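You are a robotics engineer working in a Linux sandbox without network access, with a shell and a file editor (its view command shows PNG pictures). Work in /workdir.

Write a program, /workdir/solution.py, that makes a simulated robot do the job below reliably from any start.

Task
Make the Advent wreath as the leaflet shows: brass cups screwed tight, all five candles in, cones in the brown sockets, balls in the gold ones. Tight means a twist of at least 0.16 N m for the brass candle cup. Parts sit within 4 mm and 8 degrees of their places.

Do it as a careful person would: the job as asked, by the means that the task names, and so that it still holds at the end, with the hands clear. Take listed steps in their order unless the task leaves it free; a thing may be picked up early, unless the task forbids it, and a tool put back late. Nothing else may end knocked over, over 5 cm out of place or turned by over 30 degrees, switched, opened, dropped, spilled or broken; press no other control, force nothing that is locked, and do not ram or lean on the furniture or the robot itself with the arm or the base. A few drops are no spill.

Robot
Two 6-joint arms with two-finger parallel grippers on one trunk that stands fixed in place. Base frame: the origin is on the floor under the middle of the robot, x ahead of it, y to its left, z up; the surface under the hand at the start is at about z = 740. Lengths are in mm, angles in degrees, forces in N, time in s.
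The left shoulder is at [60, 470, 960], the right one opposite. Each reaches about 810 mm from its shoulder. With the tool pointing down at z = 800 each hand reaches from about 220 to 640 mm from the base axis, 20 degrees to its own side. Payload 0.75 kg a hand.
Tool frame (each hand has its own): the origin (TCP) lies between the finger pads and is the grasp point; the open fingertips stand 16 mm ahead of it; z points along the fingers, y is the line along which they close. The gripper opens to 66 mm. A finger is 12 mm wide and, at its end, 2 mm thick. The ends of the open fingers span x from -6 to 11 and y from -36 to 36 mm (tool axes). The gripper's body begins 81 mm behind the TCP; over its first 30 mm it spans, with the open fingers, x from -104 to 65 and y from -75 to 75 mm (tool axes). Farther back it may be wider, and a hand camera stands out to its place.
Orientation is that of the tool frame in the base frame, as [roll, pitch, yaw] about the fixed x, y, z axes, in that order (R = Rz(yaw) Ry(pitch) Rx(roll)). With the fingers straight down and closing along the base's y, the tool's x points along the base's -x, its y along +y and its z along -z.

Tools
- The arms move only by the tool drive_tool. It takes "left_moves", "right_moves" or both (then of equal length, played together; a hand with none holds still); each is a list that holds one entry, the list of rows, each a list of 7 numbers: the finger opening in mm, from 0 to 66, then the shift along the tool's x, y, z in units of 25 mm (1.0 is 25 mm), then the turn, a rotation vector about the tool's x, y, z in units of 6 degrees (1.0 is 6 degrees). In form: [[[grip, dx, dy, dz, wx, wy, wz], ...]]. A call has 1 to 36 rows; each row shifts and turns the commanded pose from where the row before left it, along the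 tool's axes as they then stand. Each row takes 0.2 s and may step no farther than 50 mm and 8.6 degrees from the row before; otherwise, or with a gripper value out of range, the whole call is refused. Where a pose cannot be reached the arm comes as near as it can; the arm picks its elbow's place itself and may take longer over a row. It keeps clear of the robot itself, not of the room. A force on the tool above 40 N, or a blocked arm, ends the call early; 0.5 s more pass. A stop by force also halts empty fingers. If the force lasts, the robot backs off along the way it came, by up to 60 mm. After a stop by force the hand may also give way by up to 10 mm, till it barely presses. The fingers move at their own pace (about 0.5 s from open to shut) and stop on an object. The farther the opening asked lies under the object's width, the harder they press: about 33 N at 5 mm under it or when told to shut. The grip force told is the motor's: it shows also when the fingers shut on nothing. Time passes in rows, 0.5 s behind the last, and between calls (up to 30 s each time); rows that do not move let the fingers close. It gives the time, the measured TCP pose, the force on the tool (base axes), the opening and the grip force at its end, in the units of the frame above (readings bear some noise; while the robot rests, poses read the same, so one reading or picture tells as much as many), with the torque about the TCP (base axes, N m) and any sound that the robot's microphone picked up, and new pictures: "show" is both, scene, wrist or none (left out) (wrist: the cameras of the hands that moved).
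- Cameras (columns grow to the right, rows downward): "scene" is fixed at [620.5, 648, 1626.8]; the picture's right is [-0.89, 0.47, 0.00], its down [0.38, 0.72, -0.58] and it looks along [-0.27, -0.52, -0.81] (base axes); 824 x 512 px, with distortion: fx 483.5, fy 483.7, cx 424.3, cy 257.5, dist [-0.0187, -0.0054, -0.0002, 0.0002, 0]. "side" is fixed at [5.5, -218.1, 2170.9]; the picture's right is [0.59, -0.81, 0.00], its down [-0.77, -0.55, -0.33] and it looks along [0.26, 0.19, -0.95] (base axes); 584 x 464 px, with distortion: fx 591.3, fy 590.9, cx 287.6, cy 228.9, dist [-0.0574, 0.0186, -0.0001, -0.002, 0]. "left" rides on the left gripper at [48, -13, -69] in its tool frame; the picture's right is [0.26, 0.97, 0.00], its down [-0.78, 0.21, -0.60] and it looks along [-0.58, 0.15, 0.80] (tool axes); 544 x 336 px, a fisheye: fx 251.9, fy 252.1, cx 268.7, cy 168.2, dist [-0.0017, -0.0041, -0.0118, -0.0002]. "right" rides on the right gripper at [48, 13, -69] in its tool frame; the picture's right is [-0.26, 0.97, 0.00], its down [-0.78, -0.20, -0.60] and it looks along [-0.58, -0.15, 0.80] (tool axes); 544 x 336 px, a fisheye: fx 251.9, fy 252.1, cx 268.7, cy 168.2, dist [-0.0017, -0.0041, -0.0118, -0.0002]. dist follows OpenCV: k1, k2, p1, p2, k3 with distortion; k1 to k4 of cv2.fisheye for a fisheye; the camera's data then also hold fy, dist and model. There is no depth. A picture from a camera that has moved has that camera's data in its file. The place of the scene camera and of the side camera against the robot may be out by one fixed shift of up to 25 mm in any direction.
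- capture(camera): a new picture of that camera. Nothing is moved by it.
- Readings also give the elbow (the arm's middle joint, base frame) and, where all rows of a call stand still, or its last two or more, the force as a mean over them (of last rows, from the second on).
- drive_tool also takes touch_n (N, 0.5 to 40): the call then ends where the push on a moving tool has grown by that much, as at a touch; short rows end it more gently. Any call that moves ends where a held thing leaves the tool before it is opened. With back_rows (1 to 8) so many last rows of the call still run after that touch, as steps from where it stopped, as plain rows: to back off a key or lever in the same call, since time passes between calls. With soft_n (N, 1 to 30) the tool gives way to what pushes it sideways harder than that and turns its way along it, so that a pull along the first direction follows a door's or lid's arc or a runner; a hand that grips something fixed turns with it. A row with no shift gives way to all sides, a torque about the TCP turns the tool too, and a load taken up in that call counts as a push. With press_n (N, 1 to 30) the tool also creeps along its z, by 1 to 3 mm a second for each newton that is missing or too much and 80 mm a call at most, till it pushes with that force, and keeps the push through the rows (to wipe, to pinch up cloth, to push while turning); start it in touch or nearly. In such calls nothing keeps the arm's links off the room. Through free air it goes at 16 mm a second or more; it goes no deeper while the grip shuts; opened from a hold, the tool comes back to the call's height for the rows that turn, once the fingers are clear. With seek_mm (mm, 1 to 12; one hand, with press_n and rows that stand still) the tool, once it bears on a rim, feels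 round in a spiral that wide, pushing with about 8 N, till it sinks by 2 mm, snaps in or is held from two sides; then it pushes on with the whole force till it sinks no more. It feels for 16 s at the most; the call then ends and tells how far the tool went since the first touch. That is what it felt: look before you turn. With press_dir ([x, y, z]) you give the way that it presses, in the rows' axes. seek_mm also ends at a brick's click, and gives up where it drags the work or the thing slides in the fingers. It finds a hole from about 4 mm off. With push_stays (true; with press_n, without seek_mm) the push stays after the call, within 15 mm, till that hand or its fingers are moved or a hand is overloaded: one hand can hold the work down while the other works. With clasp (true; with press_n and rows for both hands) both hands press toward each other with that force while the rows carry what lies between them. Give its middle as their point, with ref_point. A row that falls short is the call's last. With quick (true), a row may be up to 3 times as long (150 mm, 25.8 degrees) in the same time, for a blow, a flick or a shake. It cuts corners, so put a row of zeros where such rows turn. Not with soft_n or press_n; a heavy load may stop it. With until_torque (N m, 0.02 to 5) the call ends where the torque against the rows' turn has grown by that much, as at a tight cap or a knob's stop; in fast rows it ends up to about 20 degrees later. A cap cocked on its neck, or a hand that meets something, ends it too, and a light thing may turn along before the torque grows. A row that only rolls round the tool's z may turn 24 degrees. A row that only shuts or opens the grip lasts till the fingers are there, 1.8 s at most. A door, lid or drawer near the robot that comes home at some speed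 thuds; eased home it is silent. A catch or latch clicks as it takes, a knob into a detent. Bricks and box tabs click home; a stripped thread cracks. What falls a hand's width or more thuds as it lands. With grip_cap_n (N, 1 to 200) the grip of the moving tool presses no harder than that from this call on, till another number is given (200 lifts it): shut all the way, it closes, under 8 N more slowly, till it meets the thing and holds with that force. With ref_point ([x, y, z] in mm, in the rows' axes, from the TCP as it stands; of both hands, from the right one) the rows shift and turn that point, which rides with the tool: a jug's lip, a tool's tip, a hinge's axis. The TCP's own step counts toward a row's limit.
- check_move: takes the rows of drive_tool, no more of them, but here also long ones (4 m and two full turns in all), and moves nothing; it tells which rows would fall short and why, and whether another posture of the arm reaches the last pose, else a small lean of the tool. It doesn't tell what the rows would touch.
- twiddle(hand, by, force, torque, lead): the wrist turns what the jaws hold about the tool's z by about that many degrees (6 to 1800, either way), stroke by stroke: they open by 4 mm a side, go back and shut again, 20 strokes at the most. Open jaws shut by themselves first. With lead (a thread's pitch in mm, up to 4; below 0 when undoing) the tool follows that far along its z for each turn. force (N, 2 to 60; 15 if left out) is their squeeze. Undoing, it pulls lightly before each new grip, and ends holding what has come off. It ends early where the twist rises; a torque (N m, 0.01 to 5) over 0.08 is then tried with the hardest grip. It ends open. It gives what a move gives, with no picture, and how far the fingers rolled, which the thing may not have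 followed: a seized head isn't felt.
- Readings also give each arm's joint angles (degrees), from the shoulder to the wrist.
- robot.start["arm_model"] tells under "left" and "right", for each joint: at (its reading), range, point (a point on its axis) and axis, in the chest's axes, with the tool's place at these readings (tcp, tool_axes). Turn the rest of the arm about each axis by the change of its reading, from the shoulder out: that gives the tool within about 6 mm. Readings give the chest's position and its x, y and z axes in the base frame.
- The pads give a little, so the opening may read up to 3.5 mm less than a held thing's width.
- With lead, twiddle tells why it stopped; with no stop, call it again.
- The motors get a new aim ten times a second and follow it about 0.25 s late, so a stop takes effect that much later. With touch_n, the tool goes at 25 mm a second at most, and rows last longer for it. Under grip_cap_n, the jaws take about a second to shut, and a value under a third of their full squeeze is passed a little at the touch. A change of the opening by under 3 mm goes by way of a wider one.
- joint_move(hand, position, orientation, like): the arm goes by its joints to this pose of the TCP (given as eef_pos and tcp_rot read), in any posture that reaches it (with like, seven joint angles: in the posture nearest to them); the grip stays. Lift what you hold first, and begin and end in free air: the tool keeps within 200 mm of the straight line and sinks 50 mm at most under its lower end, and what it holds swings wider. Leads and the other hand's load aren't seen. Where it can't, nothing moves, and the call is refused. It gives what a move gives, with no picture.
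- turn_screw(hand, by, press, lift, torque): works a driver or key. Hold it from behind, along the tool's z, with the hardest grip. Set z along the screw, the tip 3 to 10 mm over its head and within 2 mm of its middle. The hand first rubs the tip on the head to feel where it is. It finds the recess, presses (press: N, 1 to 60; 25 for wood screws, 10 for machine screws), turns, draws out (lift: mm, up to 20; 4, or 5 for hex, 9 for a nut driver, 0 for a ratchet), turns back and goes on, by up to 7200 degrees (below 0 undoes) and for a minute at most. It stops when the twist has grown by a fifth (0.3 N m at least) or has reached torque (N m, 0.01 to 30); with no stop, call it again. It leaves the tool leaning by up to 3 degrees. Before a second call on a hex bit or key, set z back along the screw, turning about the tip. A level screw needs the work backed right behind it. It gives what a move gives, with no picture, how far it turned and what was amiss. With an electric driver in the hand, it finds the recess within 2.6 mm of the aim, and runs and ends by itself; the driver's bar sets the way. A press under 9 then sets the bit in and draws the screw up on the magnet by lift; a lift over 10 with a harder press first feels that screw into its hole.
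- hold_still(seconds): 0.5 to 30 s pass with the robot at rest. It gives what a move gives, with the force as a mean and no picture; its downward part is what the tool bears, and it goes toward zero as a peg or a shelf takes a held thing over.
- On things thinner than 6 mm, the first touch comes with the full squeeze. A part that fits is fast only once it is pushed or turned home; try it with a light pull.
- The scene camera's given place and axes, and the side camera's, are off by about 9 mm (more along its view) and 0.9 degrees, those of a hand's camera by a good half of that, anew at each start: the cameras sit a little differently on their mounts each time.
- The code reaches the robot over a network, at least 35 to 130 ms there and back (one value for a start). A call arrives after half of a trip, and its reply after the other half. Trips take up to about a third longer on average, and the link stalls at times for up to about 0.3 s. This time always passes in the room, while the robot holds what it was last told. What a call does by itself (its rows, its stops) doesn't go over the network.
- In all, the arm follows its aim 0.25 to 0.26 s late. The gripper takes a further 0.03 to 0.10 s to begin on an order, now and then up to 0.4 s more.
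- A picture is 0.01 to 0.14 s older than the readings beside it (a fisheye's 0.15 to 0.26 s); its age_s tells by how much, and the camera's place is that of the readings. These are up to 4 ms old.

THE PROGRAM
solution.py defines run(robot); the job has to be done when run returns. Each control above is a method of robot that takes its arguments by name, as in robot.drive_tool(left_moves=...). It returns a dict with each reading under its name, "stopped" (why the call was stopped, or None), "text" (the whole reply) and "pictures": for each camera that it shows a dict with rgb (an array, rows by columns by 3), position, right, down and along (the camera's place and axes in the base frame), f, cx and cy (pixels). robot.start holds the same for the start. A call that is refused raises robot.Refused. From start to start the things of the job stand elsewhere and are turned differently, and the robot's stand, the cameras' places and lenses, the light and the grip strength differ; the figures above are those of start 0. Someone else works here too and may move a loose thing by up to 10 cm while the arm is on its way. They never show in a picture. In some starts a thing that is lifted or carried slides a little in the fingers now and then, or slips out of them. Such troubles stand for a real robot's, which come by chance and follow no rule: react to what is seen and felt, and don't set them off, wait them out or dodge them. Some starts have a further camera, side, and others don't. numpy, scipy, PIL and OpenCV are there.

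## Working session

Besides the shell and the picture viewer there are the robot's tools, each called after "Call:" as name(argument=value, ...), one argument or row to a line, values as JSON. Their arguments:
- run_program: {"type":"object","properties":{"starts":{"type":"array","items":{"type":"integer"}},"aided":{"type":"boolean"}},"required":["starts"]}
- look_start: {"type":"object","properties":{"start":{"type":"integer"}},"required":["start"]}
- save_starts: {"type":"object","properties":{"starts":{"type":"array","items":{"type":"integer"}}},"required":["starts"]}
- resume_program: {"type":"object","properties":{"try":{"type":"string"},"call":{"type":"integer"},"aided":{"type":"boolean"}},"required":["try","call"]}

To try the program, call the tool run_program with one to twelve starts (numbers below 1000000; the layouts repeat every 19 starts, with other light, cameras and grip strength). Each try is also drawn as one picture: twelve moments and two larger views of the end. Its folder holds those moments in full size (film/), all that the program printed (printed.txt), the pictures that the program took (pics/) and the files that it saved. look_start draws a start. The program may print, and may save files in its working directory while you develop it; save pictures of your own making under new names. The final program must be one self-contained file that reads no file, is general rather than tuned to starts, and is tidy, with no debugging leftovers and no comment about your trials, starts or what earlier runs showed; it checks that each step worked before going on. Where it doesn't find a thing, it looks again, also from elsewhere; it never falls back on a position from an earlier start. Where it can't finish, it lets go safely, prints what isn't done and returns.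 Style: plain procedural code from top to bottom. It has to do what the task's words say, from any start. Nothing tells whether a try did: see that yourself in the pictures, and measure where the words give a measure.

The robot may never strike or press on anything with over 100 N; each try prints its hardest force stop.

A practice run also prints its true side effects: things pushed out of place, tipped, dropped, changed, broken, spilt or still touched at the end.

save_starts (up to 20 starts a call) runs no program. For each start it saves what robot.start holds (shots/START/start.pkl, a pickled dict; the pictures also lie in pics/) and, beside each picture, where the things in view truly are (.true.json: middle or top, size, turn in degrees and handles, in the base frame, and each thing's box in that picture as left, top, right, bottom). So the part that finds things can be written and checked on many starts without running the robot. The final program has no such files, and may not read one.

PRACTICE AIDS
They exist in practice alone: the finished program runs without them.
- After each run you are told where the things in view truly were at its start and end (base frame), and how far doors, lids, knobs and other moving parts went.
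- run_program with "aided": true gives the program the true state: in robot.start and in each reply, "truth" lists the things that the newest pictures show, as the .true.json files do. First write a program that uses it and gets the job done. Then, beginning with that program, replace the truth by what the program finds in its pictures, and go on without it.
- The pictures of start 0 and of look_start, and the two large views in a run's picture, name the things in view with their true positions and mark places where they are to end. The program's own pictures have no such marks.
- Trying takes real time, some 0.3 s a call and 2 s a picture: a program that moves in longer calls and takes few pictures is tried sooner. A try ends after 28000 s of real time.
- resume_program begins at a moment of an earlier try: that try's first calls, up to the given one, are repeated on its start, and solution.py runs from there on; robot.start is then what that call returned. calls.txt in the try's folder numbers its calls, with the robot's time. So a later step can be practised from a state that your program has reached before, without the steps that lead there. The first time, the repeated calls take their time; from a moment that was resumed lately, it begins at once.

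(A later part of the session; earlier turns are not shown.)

```bash
cd /workdir/dev; ls; wc -l p[1-9]_*.py; cat p1_base.py p2_motion.py
```

```text
__pycache__
ba0.py
build.py
c1.py
c2.py
c3.py
c4.py
cam.py
core.py
dv.py
e1.py
e2.py
ed.py
ex.py
fit0.py
g1.py
g2.py
k1.py
k2.py
k3.py
kin.py
lg
m1.py
m2.py
m3.py
m4.py
m5.py
mont.py
p1_base.py
p2_motion.py
p3_vision.py
p4_ring.py
p5_things.py
p6_plan.py
p7_skills.py
p8_run.py
p9_debug.py
s1.py
show.py
sm
steps.txt
t1.py
t2.py
t3.py
x1.py
x2.py
x3.py
x4.py
xlib.py
  115 p1_base.py
  183 p2_motion.py
  225 p3_vision.py
  197 p4_ring.py
  362 p5_things.py
  211 p6_plan.py
  345 p7_skills.py
   94 p8_run.py
   57 p9_debug.py
 1789 total
"""Assemble the Advent wreath in the leaflet's order: cups, pillar, cones, balls, red candles.

Lengths are in mm. Each arm first calibrates itself and its camera against the ring;
after that every grasp and insertion is aimed by fitting outlines in the wrist pictures.
"""
import cv2
import numpy as np
from scipy.optimize import least_squares
from scipy.spatial.distance import cdist
from scipy.spatial.transform import Rotation

# ---------------------------------------------------------------- geometry

TABLE = 740.0
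UP = np.array([0.0, 0.0, 1.0])
SIDE = {"left": 1.0, "right": -1.0}
OTHER = {"left": "right", "right": "left"}
UPPER_ARM, ELBOW_STEP, FOREARM, HAND_LENGTH = 300.0, 59.55, 300.0, 199.8
JOINT_LOW = np.radians([-170, -100, 24, -170, -100, -170])
JOINT_HIGH = np.radians([170, 67, 172, 170, 122, 170])
OPEN = 66.0

ARM = {}      # per hand: readings, command, calibration, what it holds
WORLD = {}    # the robot and all that is known about the table


class Trouble(Exception):
    """A step did not work; the caller may look again and retry."""


def unit(v):
    return v / (np.linalg.norm(v, axis=-1, keepdims=True) + 1e-12)


def rot_y(a):
    c, s = np.cos(a), np.sin(a)
    return np.array([[c, 0, s], [0, 1, 0], [-s, 0, c]])


def rot_z(a):
    c, s = np.cos(a), np.sin(a)
    return np.array([[c, -s, 0], [s, c, 0], [0, 0, 1]])


def from_vector(v):
    return cv2.Rodrigues(np.asarray(v, float))[0]


def to_vector(R):
    return Rotation.from_matrix(R).as_rotvec()


def pointing(yaw, pitch=0.0):
    """Tool axes: fingers down, leaning forward by pitch toward the direction yaw (degrees)."""
    return rot_z(np.radians(yaw)) @ rot_y(np.radians(180.0 - pitch))


def shoulder(hand):
    return np.array([60.0, 470.0 * SIDE[hand], 960.0])


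def bearing(hand, point):
    d = np.asarray(point, float)[:2] - shoulder(hand)[:2]
    return np.degrees(np.arctan2(d[1], d[0]))


def chain(hand, q):
    """Tool place and axes, and each joint's place and axis."""
    R1 = rot_z(q[0])
    R2 = R1 @ rot_y(q[1])
    R3 = R2 @ rot_y(q[2])
    R4 = R3 @ rot_z(q[3])
    R5 = R4 @ rot_y(q[4])
    R6 = R5 @ rot_z(q[5])
    base = shoulder(hand)
    elbow = base + R2 @ [ELBOW_STEP, 0, UPPER_ARM]
    wrist = elbow + FOREARM * R3[:, 2]
    places = np.array([base, base, elbow, wrist, wrist, wrist])
    axes = np.array([UP, R2[:, 1], R3[:, 1], R4[:, 2], R5[:, 1], R6[:, 2]])
    return wrist + HAND_LENGTH * R6[:, 2], R6, places, axes


def forward(hand, q):
    return chain(hand, q)[:2]


def jacobian(hand, q, point=None):
    p, _, places, axes = chain(hand, q)
    return np.vstack([np.cross(axes, (p if point is None else point) - places).T, axes.T])


def inverse(hand, p, R):
    """Joint angles for a tool pose (elbow up, wrist bent down), or None if out of reach."""
    w = p - HAND_LENGTH * R[:, 2] - shoulder(hand)
    reach = np.hypot(w[0], w[1])
    link, step = np.hypot(ELBOW_STEP, UPPER_ARM), np.arctan2(ELBOW_STEP, UPPER_ARM)
    cosine = (w @ w - link ** 2 - FOREARM ** 2) / (2 * link * FOREARM)
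    if abs(cosine) > 1:
        return None
    bend = np.arccos(cosine)
    waist = np.arctan2(w[1], w[0])
    lean = np.arctan2(reach, w[2]) - np.arctan2(FOREARM * np.sin(bend), link + FOREARM * np.cos(bend)) - step
    M = (rot_z(waist) @ rot_y(lean + bend + step)).T @ R
    return np.array([waist, lean, bend + step, np.arctan2(M[1, 2], M[0, 2]),
                     np.arccos(np.clip(M[2, 2], -1, 1)), np.arctan2(M[2, 1], -M[2, 0])])


def joints_for(hand, p, R):
    """The motor angles that truly put the tool at this pose, or None if the arm cannot."""
    q = inverse(hand, np.asarray(p, float), R)
    if q is None:
        return None
    q = q - ARM[hand]["offset"]
    return q if np.all(q > JOINT_LOW) and np.all(q < JOINT_HIGH) else None


# ---------------------------------------------------------------- motion

# Friction: a moving joint comes to rest this far behind its aim.
LAG = np.radians([0.32, 0.66, 0.48, 0.10, 0.12, 0.25])


def read_pose(reply, hand):
    return (np.array(reply[hand + "_eef_pos"], float),
            Rotation.from_euler("xyz", reply[hand + "_tcp_rot"], degrees=True).as_matrix())


def note(reply):
    """Take over a reply's readings; the finely read tool pose sharpens the joint angles."""
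    for hand, arm in ARM.items():
        if hand + "_eef_pos" not in reply:
            continue
        s = -SIDE[hand]
        q = np.radians(np.array(reply[hand + "_joint angles"], float)[[0, 1, 3, 4, 5, 6]]) * [s, 1, 1, s, 1, s]
        p, R = read_pose(reply, hand)
        p0, R0 = forward(hand, q)
        weight = np.array([10.0] * 3 + [1200.0] * 3)
        J = jacobian(hand, q) * weight[:, None]
        error = np.r_[p - p0, to_vector(R @ R0.T)] * weight
        arm["q"] = q + np.linalg.solve(J.T @ J + 600.0 ** 2 * np.eye(6), J.T @ error)
        arm["p"], arm["R"] = forward(hand, arm["q"] + arm["offset"])
        arm["readings"] = list(reply[hand + "_joint angles"])
        arm["width"] = reply[hand + "_grip_width"]
        arm["squeeze"] = reply[hand + "_gripper_force"]
        arm["wrench"] = np.r_[reply[hand + "_ft_force"], reply[hand + "_wrist_torque"]]
    return reply


def droop(hand, q):
    """How far each joint settles beyond its command: the arm's weight, and a part learned on the way."""
    elbow, wrist = (chain(hand, q)[2][2:4] - shoulder(hand)) @ radial(q[0])
    return np.radians([0, (wrist + 0.6 * elbow) / 485, (wrist - elbow) / 540, 0, 0.07, 0]) + ARM[hand]["bias"]


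def drive(hand, aims, grip=None, rest=0, **options):
    """Play a list of joint aims as rows of the drive tool; returns why it stopped early, or None."""
    arm = ARM[hand]
    if grip is not None:
        arm["grip"] = float(np.clip(grip, 0, OPEN))
    p0, R0 = forward(hand, arm["command"])
    rows = []
    for q in aims:
        arm["command"] = q - droop(hand, q)
        p1, R1 = forward(hand, arm["command"])
        turn = to_vector(R0.T @ R1)
        n = int(max(np.linalg.norm(p1 - p0) / 45, np.degrees(np.linalg.norm(turn)) / 8)) + 1
        for k in range(n):
            shift = (R0 @ from_vector(turn * k / n)).T @ (p1 - p0) / n
            rows.append([arm["grip"], *(shift / 25).tolist(), *(np.degrees(turn) / n / 6).tolist()])
        p0, R0 = p1, R1
    rows += [[arm["grip"], 0, 0, 0, 0, 0, 0]] * rest
    for first in range(0, len(rows), 36):
        reply = note(WORLD["robot"].drive_tool(**{hand + "_moves": [rows[first:first + 36]]}, **options))
        if reply["stopped"] or "out of reach" in reply["text"]:
            arm.update(command=arm["q"].copy(), adrift=True)
            if arm["held"] and "left the tool" in reply["text"]:
                arm["held"] = None
                raise Trouble("a part slipped out of the %s hand" % hand)
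            return reply["stopped"] or "out of reach"
    return None


def anchor(hand):
    """In free air, give the arm an absolute command where it is, so that later rows start from a known one."""
    arm = ARM[hand]
    command = arm["q"] - droop(hand, arm["q"])
    p, R = forward(hand, command)
    try:
        note(WORLD["robot"].joint_move(hand=hand, position=p.tolist(), like=arm["readings"],
                                       orientation=Rotation.from_matrix(R).as_euler("xyz", degrees=True).tolist()))
        arm.update(command=command, adrift=False)
    except WORLD["robot"].Refused:
        pass


def follow(hand, path, grip=None, **options):
    """Move the joints through these angles, leading each by its friction lag."""
    arm = ARM[hand]
    aims, lead, last, run = [], np.zeros(6), arm["q"], np.zeros(6)
    for q in path:
        moving = np.abs(q - last) > np.radians(0.06)
        run = np.where(moving, run * (run * (q - last) > 0) + q - last, run)
        lead, last = np.sign(run) * LAG, np.where(moving, q, last)
        aims.append(q + lead)
    stopped = drive(hand, aims, grip, **options)
    if path and not stopped:
        DEBUG('   follow', hand, np.degrees(arm["q"] - path[-1]), np.sign(run) * (np.abs(run) > np.radians(1.5)), np.degrees(arm["bias"]))
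        arm["bias"] += 0.2 * np.clip(arm["q"] - path[-1], -0.01, 0.01) * (np.abs(run) > np.radians(1.5)) * (not arm["adrift"])
    return stopped


def line(hand, start, end, step=30.0):
    """Joint angles along a straight line between two tool poses, or None if out of reach."""
    (p0, R0), (p1, R1) = start, end
    turn = to_vector(R0.T @ R1)
    n = int(max(np.linalg.norm(p1 - p0) / step, np.degrees(np.linalg.norm(turn)) / 6)) + 1
    path = [joints_for(hand, p0 + (p1 - p0) * k / n, R0 @ from_vector(turn * k / n)) for k in range(1, n + 1)]
    return None if any(q is None for q in path) else path


def here(hand):
    return ARM[hand]["p"].copy(), ARM[hand]["R"].copy()


def move(hand, p, R, step=30.0, grip=None, **options):
    path = line(hand, here(hand), (np.asarray(p, float), R), step)
    if path is None:
        raise Trouble("the %s hand cannot reach %s" % (hand, np.round(p)))
    return follow(hand, path, grip, **options)


def tip_at(hand, tip):
    return ARM[hand]["p"] + ARM[hand]["R"] @ tip


def nudge(hand, tip, target, height=1.0, step=6.0, **options):
    """A slow, short move of a point of the tool. Waist and elbow stick and slip, so they are left at rest."""
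    arm = ARM[hand]
    start = tip_at(hand, tip)
    free = [1, 3, 4] if abs(target[2] - start[2]) > height else [3, 4]
    n = int(np.linalg.norm(target - start) / step) + 1
    q, aims = arm["q"].copy(), []
    for k in range(1, n + 1):
        for _ in range(2):
            p, R = forward(hand, q + arm["offset"])
            J = jacobian(hand, q + arm["offset"], p + R @ tip)[:len(free), free]
            miss = start + (target - start) * k / n - p - R @ tip
            q[free] += np.linalg.solve(J.T @ J + 100 * np.eye(len(free)), J.T @ miss[:len(free)])
        aims.append(q + np.sign(q - arm["q"]) * LAG)
    return drive(hand, aims, **options)


def settle(hand, tip, target, across=1.0, height=1.5, tries=4):
    """Nudge until that point of the tool has arrived."""
    for _ in range(tries):
        miss = target - tip_at(hand, tip)
        DEBUG('   miss', miss)
        if np.hypot(miss[0], miss[1]) < across and abs(miss[2]) < height:
            return
        if np.hypot(miss[0], miss[1]) > 4.5:
            move(hand, ARM[hand]["p"] + miss, ARM[hand]["R"], step=10)
        else:
            nudge(hand, tip, target, height)


def set_grip(hand, width):
    return drive(hand, [], width, rest=1)


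def roll(hand, degrees, per_row, **options):
    """Turn the wrist alone, clockwise as the hand sees it; returns why it stopped early, or None."""
    arm = ARM[hand]
    n = int(abs(degrees) / per_row) + 1
    reply = note(WORLD["robot"].drive_tool(**{hand + "_moves": [[[arm["grip"], 0, 0, 0, 0, 0, degrees / n / 6]] * n]},
                                           **options))
    arm["command"] = arm["command"] + np.radians([0, 0, 0, 0, 0, degrees])
    if reply["stopped"]:
        arm.update(command=arm["q"].copy(), adrift=True)
    return reply["stopped"]


def between(hand, q0, q1):
    """Joint angles evenly from one posture to another, in steps of about one drive row."""
    (p0, _), (p1, _) = forward(hand, q0), forward(hand, q1)
    n = int(max(np.linalg.norm(p1 - p0) / 36, np.degrees(np.abs(q1 - q0).max()) / 6)) + 1
    return [q0 + (q1 - q0) * k / n for k in range(1, n + 1)]


def swing(hand, p, R):
    """Go straight in joint space to a pose; only for use above everything on the table."""
    goal = joints_for(hand, p, R)
    if goal is None or follow(hand, between(hand, ARM[hand]["q"], goal)):
        raise Trouble("the %s hand did not get to %s" % (hand, np.round(p)))


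def parking(hand):
    return np.array([250.0, 400 * SIDE[hand], 1030]), pointing(-20 * SIDE[hand])
```

```bash
cd /workdir/dev; cat p6_plan.py
```

```text
# ---------------------------------------------------------------- keeping clear

PLATFORM_EDGE, PLATFORM_TOP = 181.0, 835.0
WALL_FROM_RING = 620.0
CRUISE = TABLE + 150
# Sections of a finger: tool z, least and greatest tool x, inner and outer face beyond the pad.
FINGER_SECTIONS = [(16, -2, 9, 0, 2), (5, -6, 12, 0.5, 7), (-8, -11, 15, 1, 13), (-22, -17, 19, 2, 19),
                   (-36, -22, 24, 3, 25), (-50, -28, 28, 4, 28), (-65, -26, 22, 4, 26)]
FINGER_BALLS = np.array([(x, y, z, 1) for z, x0, x1, *faces in FINGER_SECTIONS for y in faces
                         for x in np.linspace(x0, x1, int((x1 - x0) / 14) + 2)], float)
BODY_BALLS = np.array([(x, y, -85, 13) for x in (-16, 10) for y in np.linspace(-65, 65, 9)]
                      + [(x, y, -117, 21) for x in (-100, -72) for y in (-10, 10)]
                      + [(-45, 0, -122, 16), (-8, 0, -118, 30), (0, 0, -160, 42), (0, 0, -200, 40)], float)


def arm_balls(hand, q, width, held=None):
    """Balls (x, y, z, radius) that cover the hand, what it holds and the forearm."""
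    p, R, joints, _ = chain(hand, q + ARM[hand]["offset"])
    side = -13 * SIDE[hand]
    finger = FINGER_BALLS + [0, width / 2, 0, 0]
    balls = [finger, finger * [1, -1, 1, 1], BODY_BALLS, [(55, side, -83, 13), (35, side, -90, 12)]]
    if held:
        balls.append([(*(held["p"] + max(z, 0.7 * r) * held["axis"]), r) for r, z in SLICES[held["kind"]]])
    balls = np.concatenate(balls)
    balls[:, :3] = p + balls[:, :3] @ R.T
    forearm = [(*(joints[3] + s * (joints[2] - joints[3])), 42) for s in (0.2, 0.4, 0.6, 0.8, 1.0)]
    return np.vstack([balls, forearm])


def posts(ignore=()):
    """The ring and the parts, as upright cylinders (x, y, radius, top)."""
    rows = [(*spot(k, 0)[:2], 7.5, TABLE + SOCKET_TOP) for k in range(12) if k % 3 < 2]
    rows += [(*spot(k, 0)[:2], 36, TABLE + 21) for k in range(12)] + [(*spot(CENTRE, 0)[:2], 31, TABLE + 23)]
    for thing in WORLD["things"]:
        if not any(thing is t for t in ignore):
            lean, widest = np.hypot(*thing["axis"][:2]), 0
            for r, z in SLICES[thing["kind"]][::-1]:
                x, y, z = thing["p"] + z * thing["axis"]
                if r > widest or not standing(thing):
                    rows.append((x, y, r, z + r * lean))
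                widest = max(widest, r)
    return np.array(rows)


def clearance_gauge(hand, width, ignore=(), held=None, other_too=False):
    """A function of the joint angles: the least gap between this arm and everything else."""
    cylinders, other = posts(ignore), ARM[OTHER[hand]]
    beside = arm_balls(OTHER[hand], other["q"], other["width"])[::2]

    def clearance(q):
        balls = arm_balls(hand, q, width, held)
        P, r = balls[:, :3], balls[:, 3]
        out = cdist(P[:, :2], cylinders[:, :2]) - cylinders[:, 2]
        over = P[:, 2:] - cylinders[:, 3]
        gaps = [np.where((out > 0) & (over > 0), np.sqrt(out ** 2 + over ** 2), np.maximum(out, over)).min(1),
                np.maximum(P[:, 0] - PLATFORM_EDGE, P[:, 2] - PLATFORM_TOP), P[:, 2] - TABLE + 8,
                P[:, 1] - WORLD["wall"], leaflet_distance(P)]
        gaps += [np.maximum(*box_distance(name, P)) + 3 for name in WORLD["boxes"]]
        if other_too:
            gaps.append((cdist(P, beside[:, :3]) - beside[:, 3]).min(1) - 10)
        return (np.min(gaps, 0) - r).min()
    return clearance


def upward(hand, q, height):
    """Joint angles straight up to a tool height, drawing in where the arm gets too short."""
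    p, R = forward(hand, q + ARM[hand]["offset"])
    path = [q]
    for z in np.linspace(p[2], height, int(max(0, height - p[2] + 20) / 25) + 1)[1:]:
        p[2] = z
        for _ in range(12):
            q = joints_for(hand, p, R)
            if q is not None and np.abs(q - path[-1]).max() < 0.5:
                path.append(q)
                break
            p = p - 5 * radial(path[-1][0])
        else:
            break
    return path


def travel(hand, p, R, grip=None):
    """Go up, across and down to a pose, by the lowest way that keeps clear of everything."""
    arm = ARM[hand]
    if arm["adrift"]:
        anchor(hand)
    goal = joints_for(hand, p, R)
    if goal is None:
        raise Trouble("the %s hand cannot reach %s" % (hand, np.round(p)))
    clearance = clearance_gauge(hand, max(arm["width"], grip or 0), held=arm["held"], other_too=True)
    leaving, arriving = min(clearance(arm["q"]), 14) - 4, min(clearance(goal), 14) - 4
    lowest = CRUISE if not arm["held"] and np.linalg.norm((p - arm["p"])[:2]) > 70 else 0
    ways = []
    for height in np.arange(max(p[2], arm["p"][2], lowest), 1160, 25):
        up, down = upward(hand, arm["q"], height), upward(hand, goal, height)[::-1]
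        ends = min([clearance(q) - leaving for q in up] + [clearance(q) - arriving for q in down])
        for drawn_in in (0, 1, 2):
            middle = (up[-1] + down[0]) / 2 + drawn_in * np.radians([0, -12, 14, 0, 0, 0])
            across = between(hand, up[-1], middle) + between(hand, middle, down[0]) if drawn_in else \
                between(hand, up[-1], down[0])
            margin = min([ends] + [clearance(q) - 20 for q in [up[-1]] + across])
            ways.append((margin, up[1:] + across + down[1:]))
            if margin >= 0:
                break
        if margin >= 0:
            break
    margin, path = max(ways, key=lambda way: way[0])
    if margin < 0: DEBUG('   tight way', margin, leaving, arriving)
    if margin < -12:
        raise Trouble("the %s hand has no clear way to %s" % (hand, np.round(p)))
    stopped = follow(hand, path, grip)
    if stopped:
        raise Trouble("the %s hand was stopped: %s" % (hand, stopped))


def parked(hand):
    return bool(np.linalg.norm(ARM[hand]["p"] - parking(hand)[0]) < 30)


def park(hand):
    if not parked(hand):
        travel(hand, *parking(hand))


# ---------------------------------------------------------------- choosing grasps

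# Where the pads meet a part (height on its axis, and how far ahead of the tool's origin), and its width there.
GRIP = {"cup": (26.0, 8.0, 28.0), "pillar": (80.0, 2.0, 50.0), "cone": (40.0, 5.0, 31.0), "ball": (48.0, 5.0, 38.0),
        "candle": (90.0, 9.0, 17.0)}
# Angles between tool and part at which the hand's camera sees the part's foot, the best first.
ANGLES = {"cup": (0, 12, 24), "pillar": (0, 10, 20), "cone": (20, 30, 40), "ball": (20, 30, 40), "candle": (10, 0, 20)}
LYING_ANGLES = (40, 50, 60, 70, 80, 90)


def opening(kind):
    return min(OPEN, GRIP[kind][2] + 22)


def grip_point(thing, R):
    height, ahead, _ = GRIP[thing["kind"]]
    return thing["p"] + height * thing["axis"] - ahead * R[:, 2]


def hover_distance(thing):
    """How far back along the tool the fingertips are clear of a part."""
    height, ahead, width = GRIP[thing["kind"]]
    return (SHAPE[thing["kind"]][-1][1] - height if standing(thing) else width / 2) + 38 - ahead


def hover_point(thing, R):
    return grip_point(thing, R) - hover_distance(thing) * R[:, 2]


def merit(hand, poses, clearance):
    """How well the arm works through these tool poses, the first being the one that needs care; None if it cannot."""
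    postures = [joints_for(hand, *pose) for pose in poses]
    if any(q is None or q[4] < np.radians(18) or np.abs(q[[3, 5]]).max() > np.radians(162) for q in postures):
        return None
    gap = min(clearance(q) for q in postures)
    elbow, wrist, spin = np.degrees(postures[0][[2, 4, 5]])
    stretch = max(0, 44 - elbow, 32 - np.degrees(postures[-1][2]))
    return min(gap, 12) - abs(spin) / 50 - stretch / 3 - max(0, 35 - wrist) / 3 if gap > 2 else None


def best_of(options):
    """The (merit, choice) pair of the highest merit, or None."""
    return max((option for option in options if option[0] is not None), key=lambda option: option[0], default=None)


def grasp_merit(hand, thing, R, clearance):
    p, hover = grip_point(thing, R), hover_point(thing, R)
    return merit(hand, [(point, R) for point in (p, (p + hover) / 2, hover, p + 50 * UP)], clearance)


def attitudes_round(hand, point, angle):
    return [pointing(bearing(hand, point) + turn, angle) for turn in range(-150, 151, 15)]


def choose_grasp(hand, thing, angle, ignore=()):
    """The best attitude of the tool at this angle to a part: (merit, attitude), or None."""
    x, y, z = thing["axis"]
    pitch = angle - np.degrees(np.arccos(z))
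    attitudes = attitudes_round(hand, thing["p"], angle) if standing(thing) else \
        [pointing(np.degrees(np.arctan2(y, x)), pitch)] * bool(abs(pitch) < 50)
    clearance = clearance_gauge(hand, opening(thing["kind"]), (thing, *ignore))
    return best_of((grasp_merit(hand, thing, R, clearance), R) for R in attitudes)


def part_at(kind, place):
    """The part of this kind at a place of the ring, real or imagined."""
    return mounted(kind).get(place) or new_part(kind, spot(place, SEAT[kind]), place=place)


def best_route(things, places):
    """The best way to take one of these parts to one of these places: (hand, part, angle, place), or None."""
    routes, seatings = [], {}
    for thing in things:
        kind = thing["kind"]
        for hand in SIDE:
            for rank, angle in enumerate(ANGLES[kind] if standing(thing) else LYING_ANGLES):
                grasp = choose_grasp(hand, thing, angle)
                for place in places if grasp else ():
                    key = hand, angle, place, thing["place"]
                    if key not in seatings:
                        seatings[key] = choose_grasp(hand, part_at(kind, place), angle, (thing,))
                    if seatings[key]:
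                        merits = grasp[0], seatings[key][0]
                        routes.append((min(merits) + 0.3 * max(merits) - 0.7 * rank, (hand, thing, angle, place)))
    return (best_of(routes) or (None, None))[1]
```

```bash
cd /workdir/dev; cat p7_skills.py
```

```text
# ---------------------------------------------------------------- picking up and putting in

# Sideways offsets (mm) for one try after another at a hole that the part does not enter.
SEARCH = [(0, 0), (0, 0), (-1, 0), (1, 0), (0, 1), (0, -1), (0, 0), (-1.5, 1), (-1.5, -1), (1.5, 1), (1.5, -1), (-2.5, 0)]


def locate(hand, thing, off_by):
    """Look at a part from close by and correct its pose."""
    view = look(hand)
    found = fit_resting([with_depth(view, thing)], thing, off_by)
    DEBUG(hand, 'locate', thing['kind'], view, found, thing['p'], found['axis'])
    if found["share"] < 0.45 or found["count"] < 20:
        raise Trouble("a %s is not where it was thought to be" % thing["kind"])
    thing.update(p=found["p"], axis=found["axis"])


def measure_held(hand, view, fresh=False):
    """See how the part lies in the fingers; unless the grip is fresh, only a clear slide changes that."""
    held, (p, R) = ARM[hand]["held"], view["tool"]
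    thing, axes = held_part(hand, view["tool"]), np.kron(np.eye(2), R)
    fits = []
    for slide, swing in ((1.5, 3.0) if fresh else (0.1, 0.15), (7.0, 10.0)):
        lean = swing if held["kind"] in PICKS else min(swing, 1.0)
        prior = axes @ doubt([slide, min(slide, 1.0), slide], [lean, swing, lean]) @ axes.T
        fits.append(fit_part([view], thing, prior, max(2.0, 1.3 * slide)))
    found = fits[fits[1]["count"] > 1.15 * fits[0]["count"] + 5]
    before = held["p"]
    if fresh or found is fits[1]:
        held.update(p=R.T @ (found["p"] - p), axis=R.T @ found["axis"])
    DEBUG(hand, 'held', held['kind'], view, found, [f['count'] for f in fits], 'SLID' * (found is fits[1]), before, held['p'], held['axis'], ARM[hand]['width'])
    if ARM[hand]["width"] < GRIP[held["kind"]][2] / 4:
        ARM[hand]["held"] = None
        raise Trouble("a part slipped out of the %s hand" % hand)


def reach_to(hand, thing, R):
    """Bring the open fingers round a part, aiming by the hand's camera."""
    travel(hand, hover_point(thing, R), R, opening(thing["kind"]))
    locate(hand, thing, 7)
    if np.linalg.norm(hover_point(thing, R) - ARM[hand]["p"]) > 5:
        move(hand, hover_point(thing, R), R, step=15)
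    move(hand, grip_point(thing, R) - 3 * R[:, 2], R, step=15)
    locate(hand, thing, 2.5)
    if np.linalg.norm(grip_point(thing, R) - ARM[hand]["p"]) > 14:
        raise Trouble("the fingers did not get round a %s" % thing["kind"])
    settle(hand, np.zeros(3), grip_point(thing, R), across=1.2, height=2.0)


def pick_up(hand, thing, angle):
    arm, kind = ARM[hand], thing["kind"]
    height, _, width = GRIP[kind]
    park(OTHER[hand])
    DEBUG('pick', hand, kind, thing['p'], thing['place'], angle)
    reach_to(hand, thing, choose_grasp(hand, thing, angle)[1])
    p, R = here(hand)
    drive(hand, [arm["q"]], 0, rest=3)
    DEBUG('   gripped', arm['width'], arm['squeeze'])
    if abs(arm["width"] - width) > 6:
        raise Trouble("the fingers did not close well on a %s" % kind)
    axis = unit(R.T @ thing["axis"] * [1, kind in PICKS, 1])
    middle = R.T @ (thing["p"] + height * thing["axis"] - p) * [1, 0, 1]
    arm["held"] = {"kind": kind, "p": middle - height * axis, "axis": axis, "angle": angle, "from": (p, R)}
    forget(thing)
    move(hand, p + 45 * UP, R, step=12)
    measure_held(hand, look(hand), fresh=True)


def upright(hand, foot, R):
    """The tool pose near this attitude that holds the part upright with its foot at this point."""
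    held = ARM[hand]["held"]
    for _ in range(2):
        R = from_vector(np.cross(R @ held["axis"], UP)) @ R
    return foot - R @ held["p"], R


def see_ring(view, off_by=4.0):
    """Fit the ring in this picture and take over its pose; returns whether it was seen."""
    found = fit([with_depth(view)], ring_edges, *WORLD["ring"], doubt([off_by, off_by, 1.0], [0.3, 0.3, off_by / 4]),
                (max(5, 3 * off_by), max(4, 2 * off_by), 4, 3))
    DEBUG(view['hand'], 'ring', view, found, np.degrees(to_vector(found['R'])))
    if found["share"] < 0.5 or found["count"] < 25:
        return False
    set_ring(found["p"], found["R"])
    view["ring"] = found["p"], found["R"]
    return True


def look_for_ring(hand):
    """Find the ring again from high above."""
    centre = WORLD["ring"][0]
    yaw = bearing(hand, centre)
    reach = min(np.linalg.norm((centre - shoulder(hand))[:2]) - 130, 470)
    travel(hand, np.r_[(shoulder(hand) + reach * radial(np.radians(yaw)))[:2], 1020], pointing(yaw, -8))
    find_ring([look(hand)])


def mouth_in(view, kind, place):
    """The middle of a place's mouth, as this posture of the arm sees it."""
    p, R = view["ring"]
    return p + R @ (MOUTH[kind] * UP + (0 if place == CENTRE else PLACES[place]))


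def landmarks(hand, place, pose):
    """How much of the ring near a place the hand's camera would see from this tool pose."""
    view, (p, R) = ARM[hand]["view"], pose
    points = np.array([spot(k, 30) for k in range(13)])
    uv = project(view, view["tool"][0] + (points - p) @ R @ view["tool"][1].T)
    return sample(view["free"], uv[None])[0] @ (60 / (60 + np.linalg.norm(points - spot(place, 30), axis=1)))


def choose_seating(hand, place):
    """The tool attitude that best sets the held part into a place, or None."""
    held = ARM[hand]["held"]
    kind, options = held["kind"], []
    clearance = clearance_gauge(hand, opening(kind) - 4)
    for R in attitudes_round(hand, spot(place, 0), np.degrees(np.arctan2(-held["axis"][0], -held["axis"][2]))):
        p, R = upright(hand, spot(place, SEAT[kind]), R)
        back = p - hover_distance(part_at(kind, place)) * R[:, 2]
        above = upright(hand, spot(place, MOUTH[kind] + 30), R)
        worth = merit(hand, [(p, R), ((p + back) / 2, R), (back, R), above], clearance)
        if worth is not None:
            options.append((worth + 2 * min(2.0, landmarks(hand, place, above)), R))
    return (best_of(options) or (None, None))[1]


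def line_up(hand, place):
    """Bring the held part upright just above a place; returns the tool's attitude and the place's mouth."""
    kind = ARM[hand]["held"]["kind"]
    for _ in range(3):
        R = choose_seating(hand, place)
        if R is None:
            break
        above = spot(place, MOUTH[kind] + 30)
        aside = upright(hand, above - 25 * unit(R[:, 0] * [1, 1, 0]), R)
        clear = kind == "cup" and merit(hand, [aside], clearance_gauge(hand, 30, held=ARM[hand]["held"]))
        travel(hand, *(aside if clear else upright(hand, above, R)))
        view = look(hand)
        measure_held(hand, view)
        if see_ring(view):
            mouth = mouth_in(view, kind, place)
            move(hand, *upright(hand, mouth + 20 * UP, R), step=15)
            move(hand, *upright(hand, mouth + 7 * UP, R), step=8)
            return R, mouth
        look_for_ring(hand)
    raise Trouble("the %s could not be lined up with its place" % kind)


def press(hand, force, **options):
    """Push straight down with this force."""
    arm = ARM[hand]
    drive(hand, [], rest=3, press_n=force, press_dir=(-UP @ arm["R"]).tolist(), **options)
    arm.update(command=arm["q"].copy(), adrift=True)
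    DEBUG('   press', [l for l in WORLD['robot'].last['text'].split('\n') if not l.startswith(('t:', 'left_', 'right_', 'chest', 'taken'))])


def let_go(hand, thing):
    """Open the fingers and draw back from a part."""
    arm = ARM[hand]
    arm["held"] = None
    WORLD["things"].append(thing)
    drive(hand, [arm["q"]], rest=1)
    set_grip(hand, opening(thing["kind"]) - 4)
    p, R = here(hand)
    move(hand, p - hover_distance(thing) * R[:, 2], R, step=15)


def put_in(hand, place):
    """Set the held part into a place, push it home and check that it sits."""
    held = ARM[hand]["held"]
    kind = held["kind"]
    depth = 5.5 if kind == "cup" else MOUTH[kind] - SEAT[kind]
    DEBUG('place', hand, kind, place)
    for k in range(5):
        R, mouth = line_up(hand, place)
        view = look(hand)
        measure_held(hand, view)
        if see_ring(view, 1.0):
            mouth = mouth_in(view, kind, place)
        WORLD['n'] = WORLD.get('n', 0) + 1
        offset = rot_z(ARM[hand]["q"][0]) @ [(0, 0, 0), (2.5, 0, 0), (0, 2.5, 0), (-2.5, 0, 0)][WORLD['n'] % 4] * (k == 0)
        settle(hand, held["p"], mouth + offset + 2 * UP, across=0.8)
        DEBUG('   before', offset, tip_at(hand, held["p"]) - mouth)
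        press(hand, 8, seek_mm=4)
        reached = mouth[2] - tip_at(hand, held["p"])[2]
        DEBUG('   after', tip_at(hand, held["p"]) - mouth, ARM[hand]['wrench'][:3])
        measure_held(hand, look(hand))
        DEBUG('try', kind, k, reached)
        if reached > 0.6 * depth:
            break
        move(hand, ARM[hand]["p"] + (reached + 25) * UP, ARM[hand]["R"], step=8)
    else:
        raise Trouble("the %s did not go into its place" % kind)
    thing = new_part(kind, spot(place, SEAT[kind] + 3 * (kind == "cup")), place=place)
    let_go(hand, thing)
    view = look(hand)
    see_ring(view)
    found = fit_resting([with_depth(view, thing)], thing, 2.5)
    off, lean = found["p"] - spot(place, SEAT[kind]), np.degrees(np.arccos(found["axis"][2]))
    DEBUG('placed', kind, view, found, off, lean, TRUTH(thing['p']))
    if found["share"] < 0.35 or np.linalg.norm(off) > 8 or lean > 8:
        raise Trouble("the %s does not sit right" % kind)
    thing["home"] = kind != "cup"


def free_hand(hand):
    """After trouble: put what the hand holds back where it was taken, open the fingers and rise."""
    arm = ARM[hand]
    if arm["held"]:
        p, R = arm["held"]["from"]
        move(hand, arm["p"] + 20 * UP, arm["R"], step=10)
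        travel(hand, p + 45 * UP, R)
        move(hand, p, R, step=8)
        let_go(hand, held_part(hand))
    elif not parked(hand):
        drive(hand, [arm["q"]], max(arm["grip"], arm["width"] + 14), rest=1)
        follow(hand, upward(hand, arm["q"], arm["p"][2] + 70)[1:])
    anchor(hand)


# ---------------------------------------------------------------- screwing the cups tight

SCREWER = "right"
# The twist to reach (N m), with room above the 0.16 asked, and the least that counts.
TWIST_AIM, TWIST_LEAST = 0.23, 0.18
ROLLS = np.arange(-160, 161, 10)


def free_sweep(point, ignore=None):
    """The longest range (degrees) through which the wrist can roll above a stud at this point."""
    R = pointing(bearing(SCREWER, point))
    q, above = (joints_for(SCREWER, np.r_[point[:2], TABLE + z], R) for z in (56, 110))
    if q is None or above is None or q[2] < np.radians(36):
        return 0, 0
    clearance = clearance_gauge(SCREWER, 42, (ignore,))
    blocked = [-1] + [k for k, a in enumerate(ROLLS) if clearance(np.r_[q[:5], np.radians(a)]) < 8] + [len(ROLLS)]
    first, last = max(zip(blocked, blocked[1:]), key=lambda pair: pair[1] - pair[0])
    return (ROLLS[first + 1], ROLLS[last - 1]) if last - first > 2 else (0, 0)


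def turn_ring(degrees):
    """Turn the ring anticlockwise about its centre by 60 degrees at most, holding it by its dish."""
    hand, arm = SCREWER, ARM[SCREWER]
    park(OTHER[hand])
    half = rot_z(np.radians(np.clip(degrees, -60, 60) / 2))
    clearance = clearance_gauge(hand, OPEN)
    for pitch in range(0, 21, 4):
        middle = pointing(bearing(hand, spot(CENTRE, 0)), pitch)
        R, end = half.T @ middle, half @ middle
        if (merit(hand, [(spot(CENTRE, 70), A) for A in (R, end)], clearance) or 0) > 9:
            break
    travel(hand, spot(CENTRE, 60), R, OPEN)
    if not see_ring(look(hand)):
        raise Trouble("the ring is not where it was")
    move(hand, spot(CENTRE, 28) - 16 * R[:, 2], R, step=10)
    see_ring(look(hand), 1.0)
    for height in (26, 19, 12):
        settle(hand, 16 * UP, spot(CENTRE, height), across=0.8)
    drive(hand, [arm["q"]], 0, rest=3)
    DEBUG('dish', pitch, arm['width'], arm['squeeze'], tip_at(hand, 16 * UP) - spot(CENTRE, 12))
    if abs(arm["width"] - 2 * DISH[1][0]) > 5:
        raise Trouble("the fingers did not close well on the dish")
    tip = tip_at(hand, 16 * UP)
    move(hand, tip - 16 * end[:, 2], end)
    DEBUG('turned', degrees, arm['width'], arm['wrench'], tip_at(hand, 16 * UP) - tip)
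    drive(hand, [arm["q"]], OPEN, rest=3)
    move(hand, arm["p"] + 45 * UP, arm["R"], step=12)
    set_ring(WORLD["ring"][0], half @ half @ WORLD["ring"][1])
    if not see_ring(look(hand), 10):
        set_ring(WORLD["ring"][0], half.T @ WORLD["ring"][1])
        look_for_ring(hand)


def workable(studs, degrees):
    """Those of these studs that the wrist could work on from straight above, were the ring turned so far."""
    p, R = WORLD["ring"]
    set_ring(p + 8 * radial(np.radians(bearing(SCREWER, p))) * bool(degrees), rot_z(np.radians(degrees)) @ R)
    sweeps = {k: np.ptp(free_sweep(spot(k, 0), mounted("cup").get(k))) for k in studs}
    set_ring(p, R)
    return [k for k in studs if sweeps[k] >= (220 if degrees else 160)]


def ring_turn():
    return np.degrees(to_vector(WORLD["ring"][1] @ WORLD["ring at first"].T)[2])


def turn_ring_to(degrees):
    """Turn the ring in strokes till it stands at this angle from how it stood at first."""
    for _ in range(6):
        left = (degrees - ring_turn() + 180) % 360 - 180
        if abs(left) < 6:
            return
        turn_ring(left / np.ceil(abs(left) / 61))
    raise Trouble("the ring does not turn")


def bring_round(studs):
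    """One of these studs that can be worked on; the ring is turned if there is none."""
    if not workable(studs, 0):
        turn_ring_to(ring_turn() + max(range(-180, 181, 15), key=lambda a: (len(workable(studs, a)), -abs(a))))
    if not workable(studs, 0):
        raise Trouble("no stud is within reach")
    return workable(studs, 0)[0]


def tighten(hand, idle):
    """Turn on in small steps while pressing down; returns the twist reached beyond the wrist's own friction."""
    arm, twists = ARM[hand], []
    nudge(hand, np.zeros(3), arm["p"] - 2.5 * UP)
    while len(twists) < 8 and (len(twists) < 3 or np.mean(twists[-3:]) < TWIST_AIM):
        roll(hand, 2.5, 3)
        twists.append(arm["wrench"][5] - idle)
    DEBUG('   twists', np.array(twists), idle, arm['wrench'])
    return np.mean(twists[-3:])


def screw_tight(cup):
    """Turn a cup home in strokes of the wrist and measure its twist."""
    hand, arm = SCREWER, ARM[SCREWER]
    low, high = free_sweep(cup["p"], cup)
    R = pointing(bearing(hand, cup["p"]))
    now = np.degrees(arm["q"][5]) if np.linalg.norm(arm["p"] - cup["p"]) < 150 else 0
    reach_to(hand, cup, R @ rot_z(np.radians(np.clip(now, low, high))))
    turned, idle = 0, 0.1
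    while turned < 2000:
        set_grip(hand, 40)
        roll(hand, low - np.degrees(arm["q"][5]), 23)
        set_grip(hand, 0)
        if abs(arm["width"] - GRIP["cup"][2]) > 4:
            raise Trouble("the fingers did not close well on a cup")
        stopped = roll(hand, high - low - 15, 12 if turned < 500 else 9, until_torque=0.12)
        turned += max(60, np.degrees(arm["q"][5]) - low)
        DEBUG('stroke', turned, arm['p'] - cup['p'], arm['wrench'], arm['width'], stopped and stopped[:60])
        if not stopped:
            idle = np.clip(arm["wrench"][5], 0.07, 0.12)
        elif tighten(hand, idle) >= TWIST_LEAST:
            forget(cup)
            let_go(hand, cup)
            view = look(hand)
            see_ring(view, 8)
            DEBUG('tight', TRUTH(cup['p']))
            cup["home"] = True
            return
    raise Trouble("a cup does not get tight")
```

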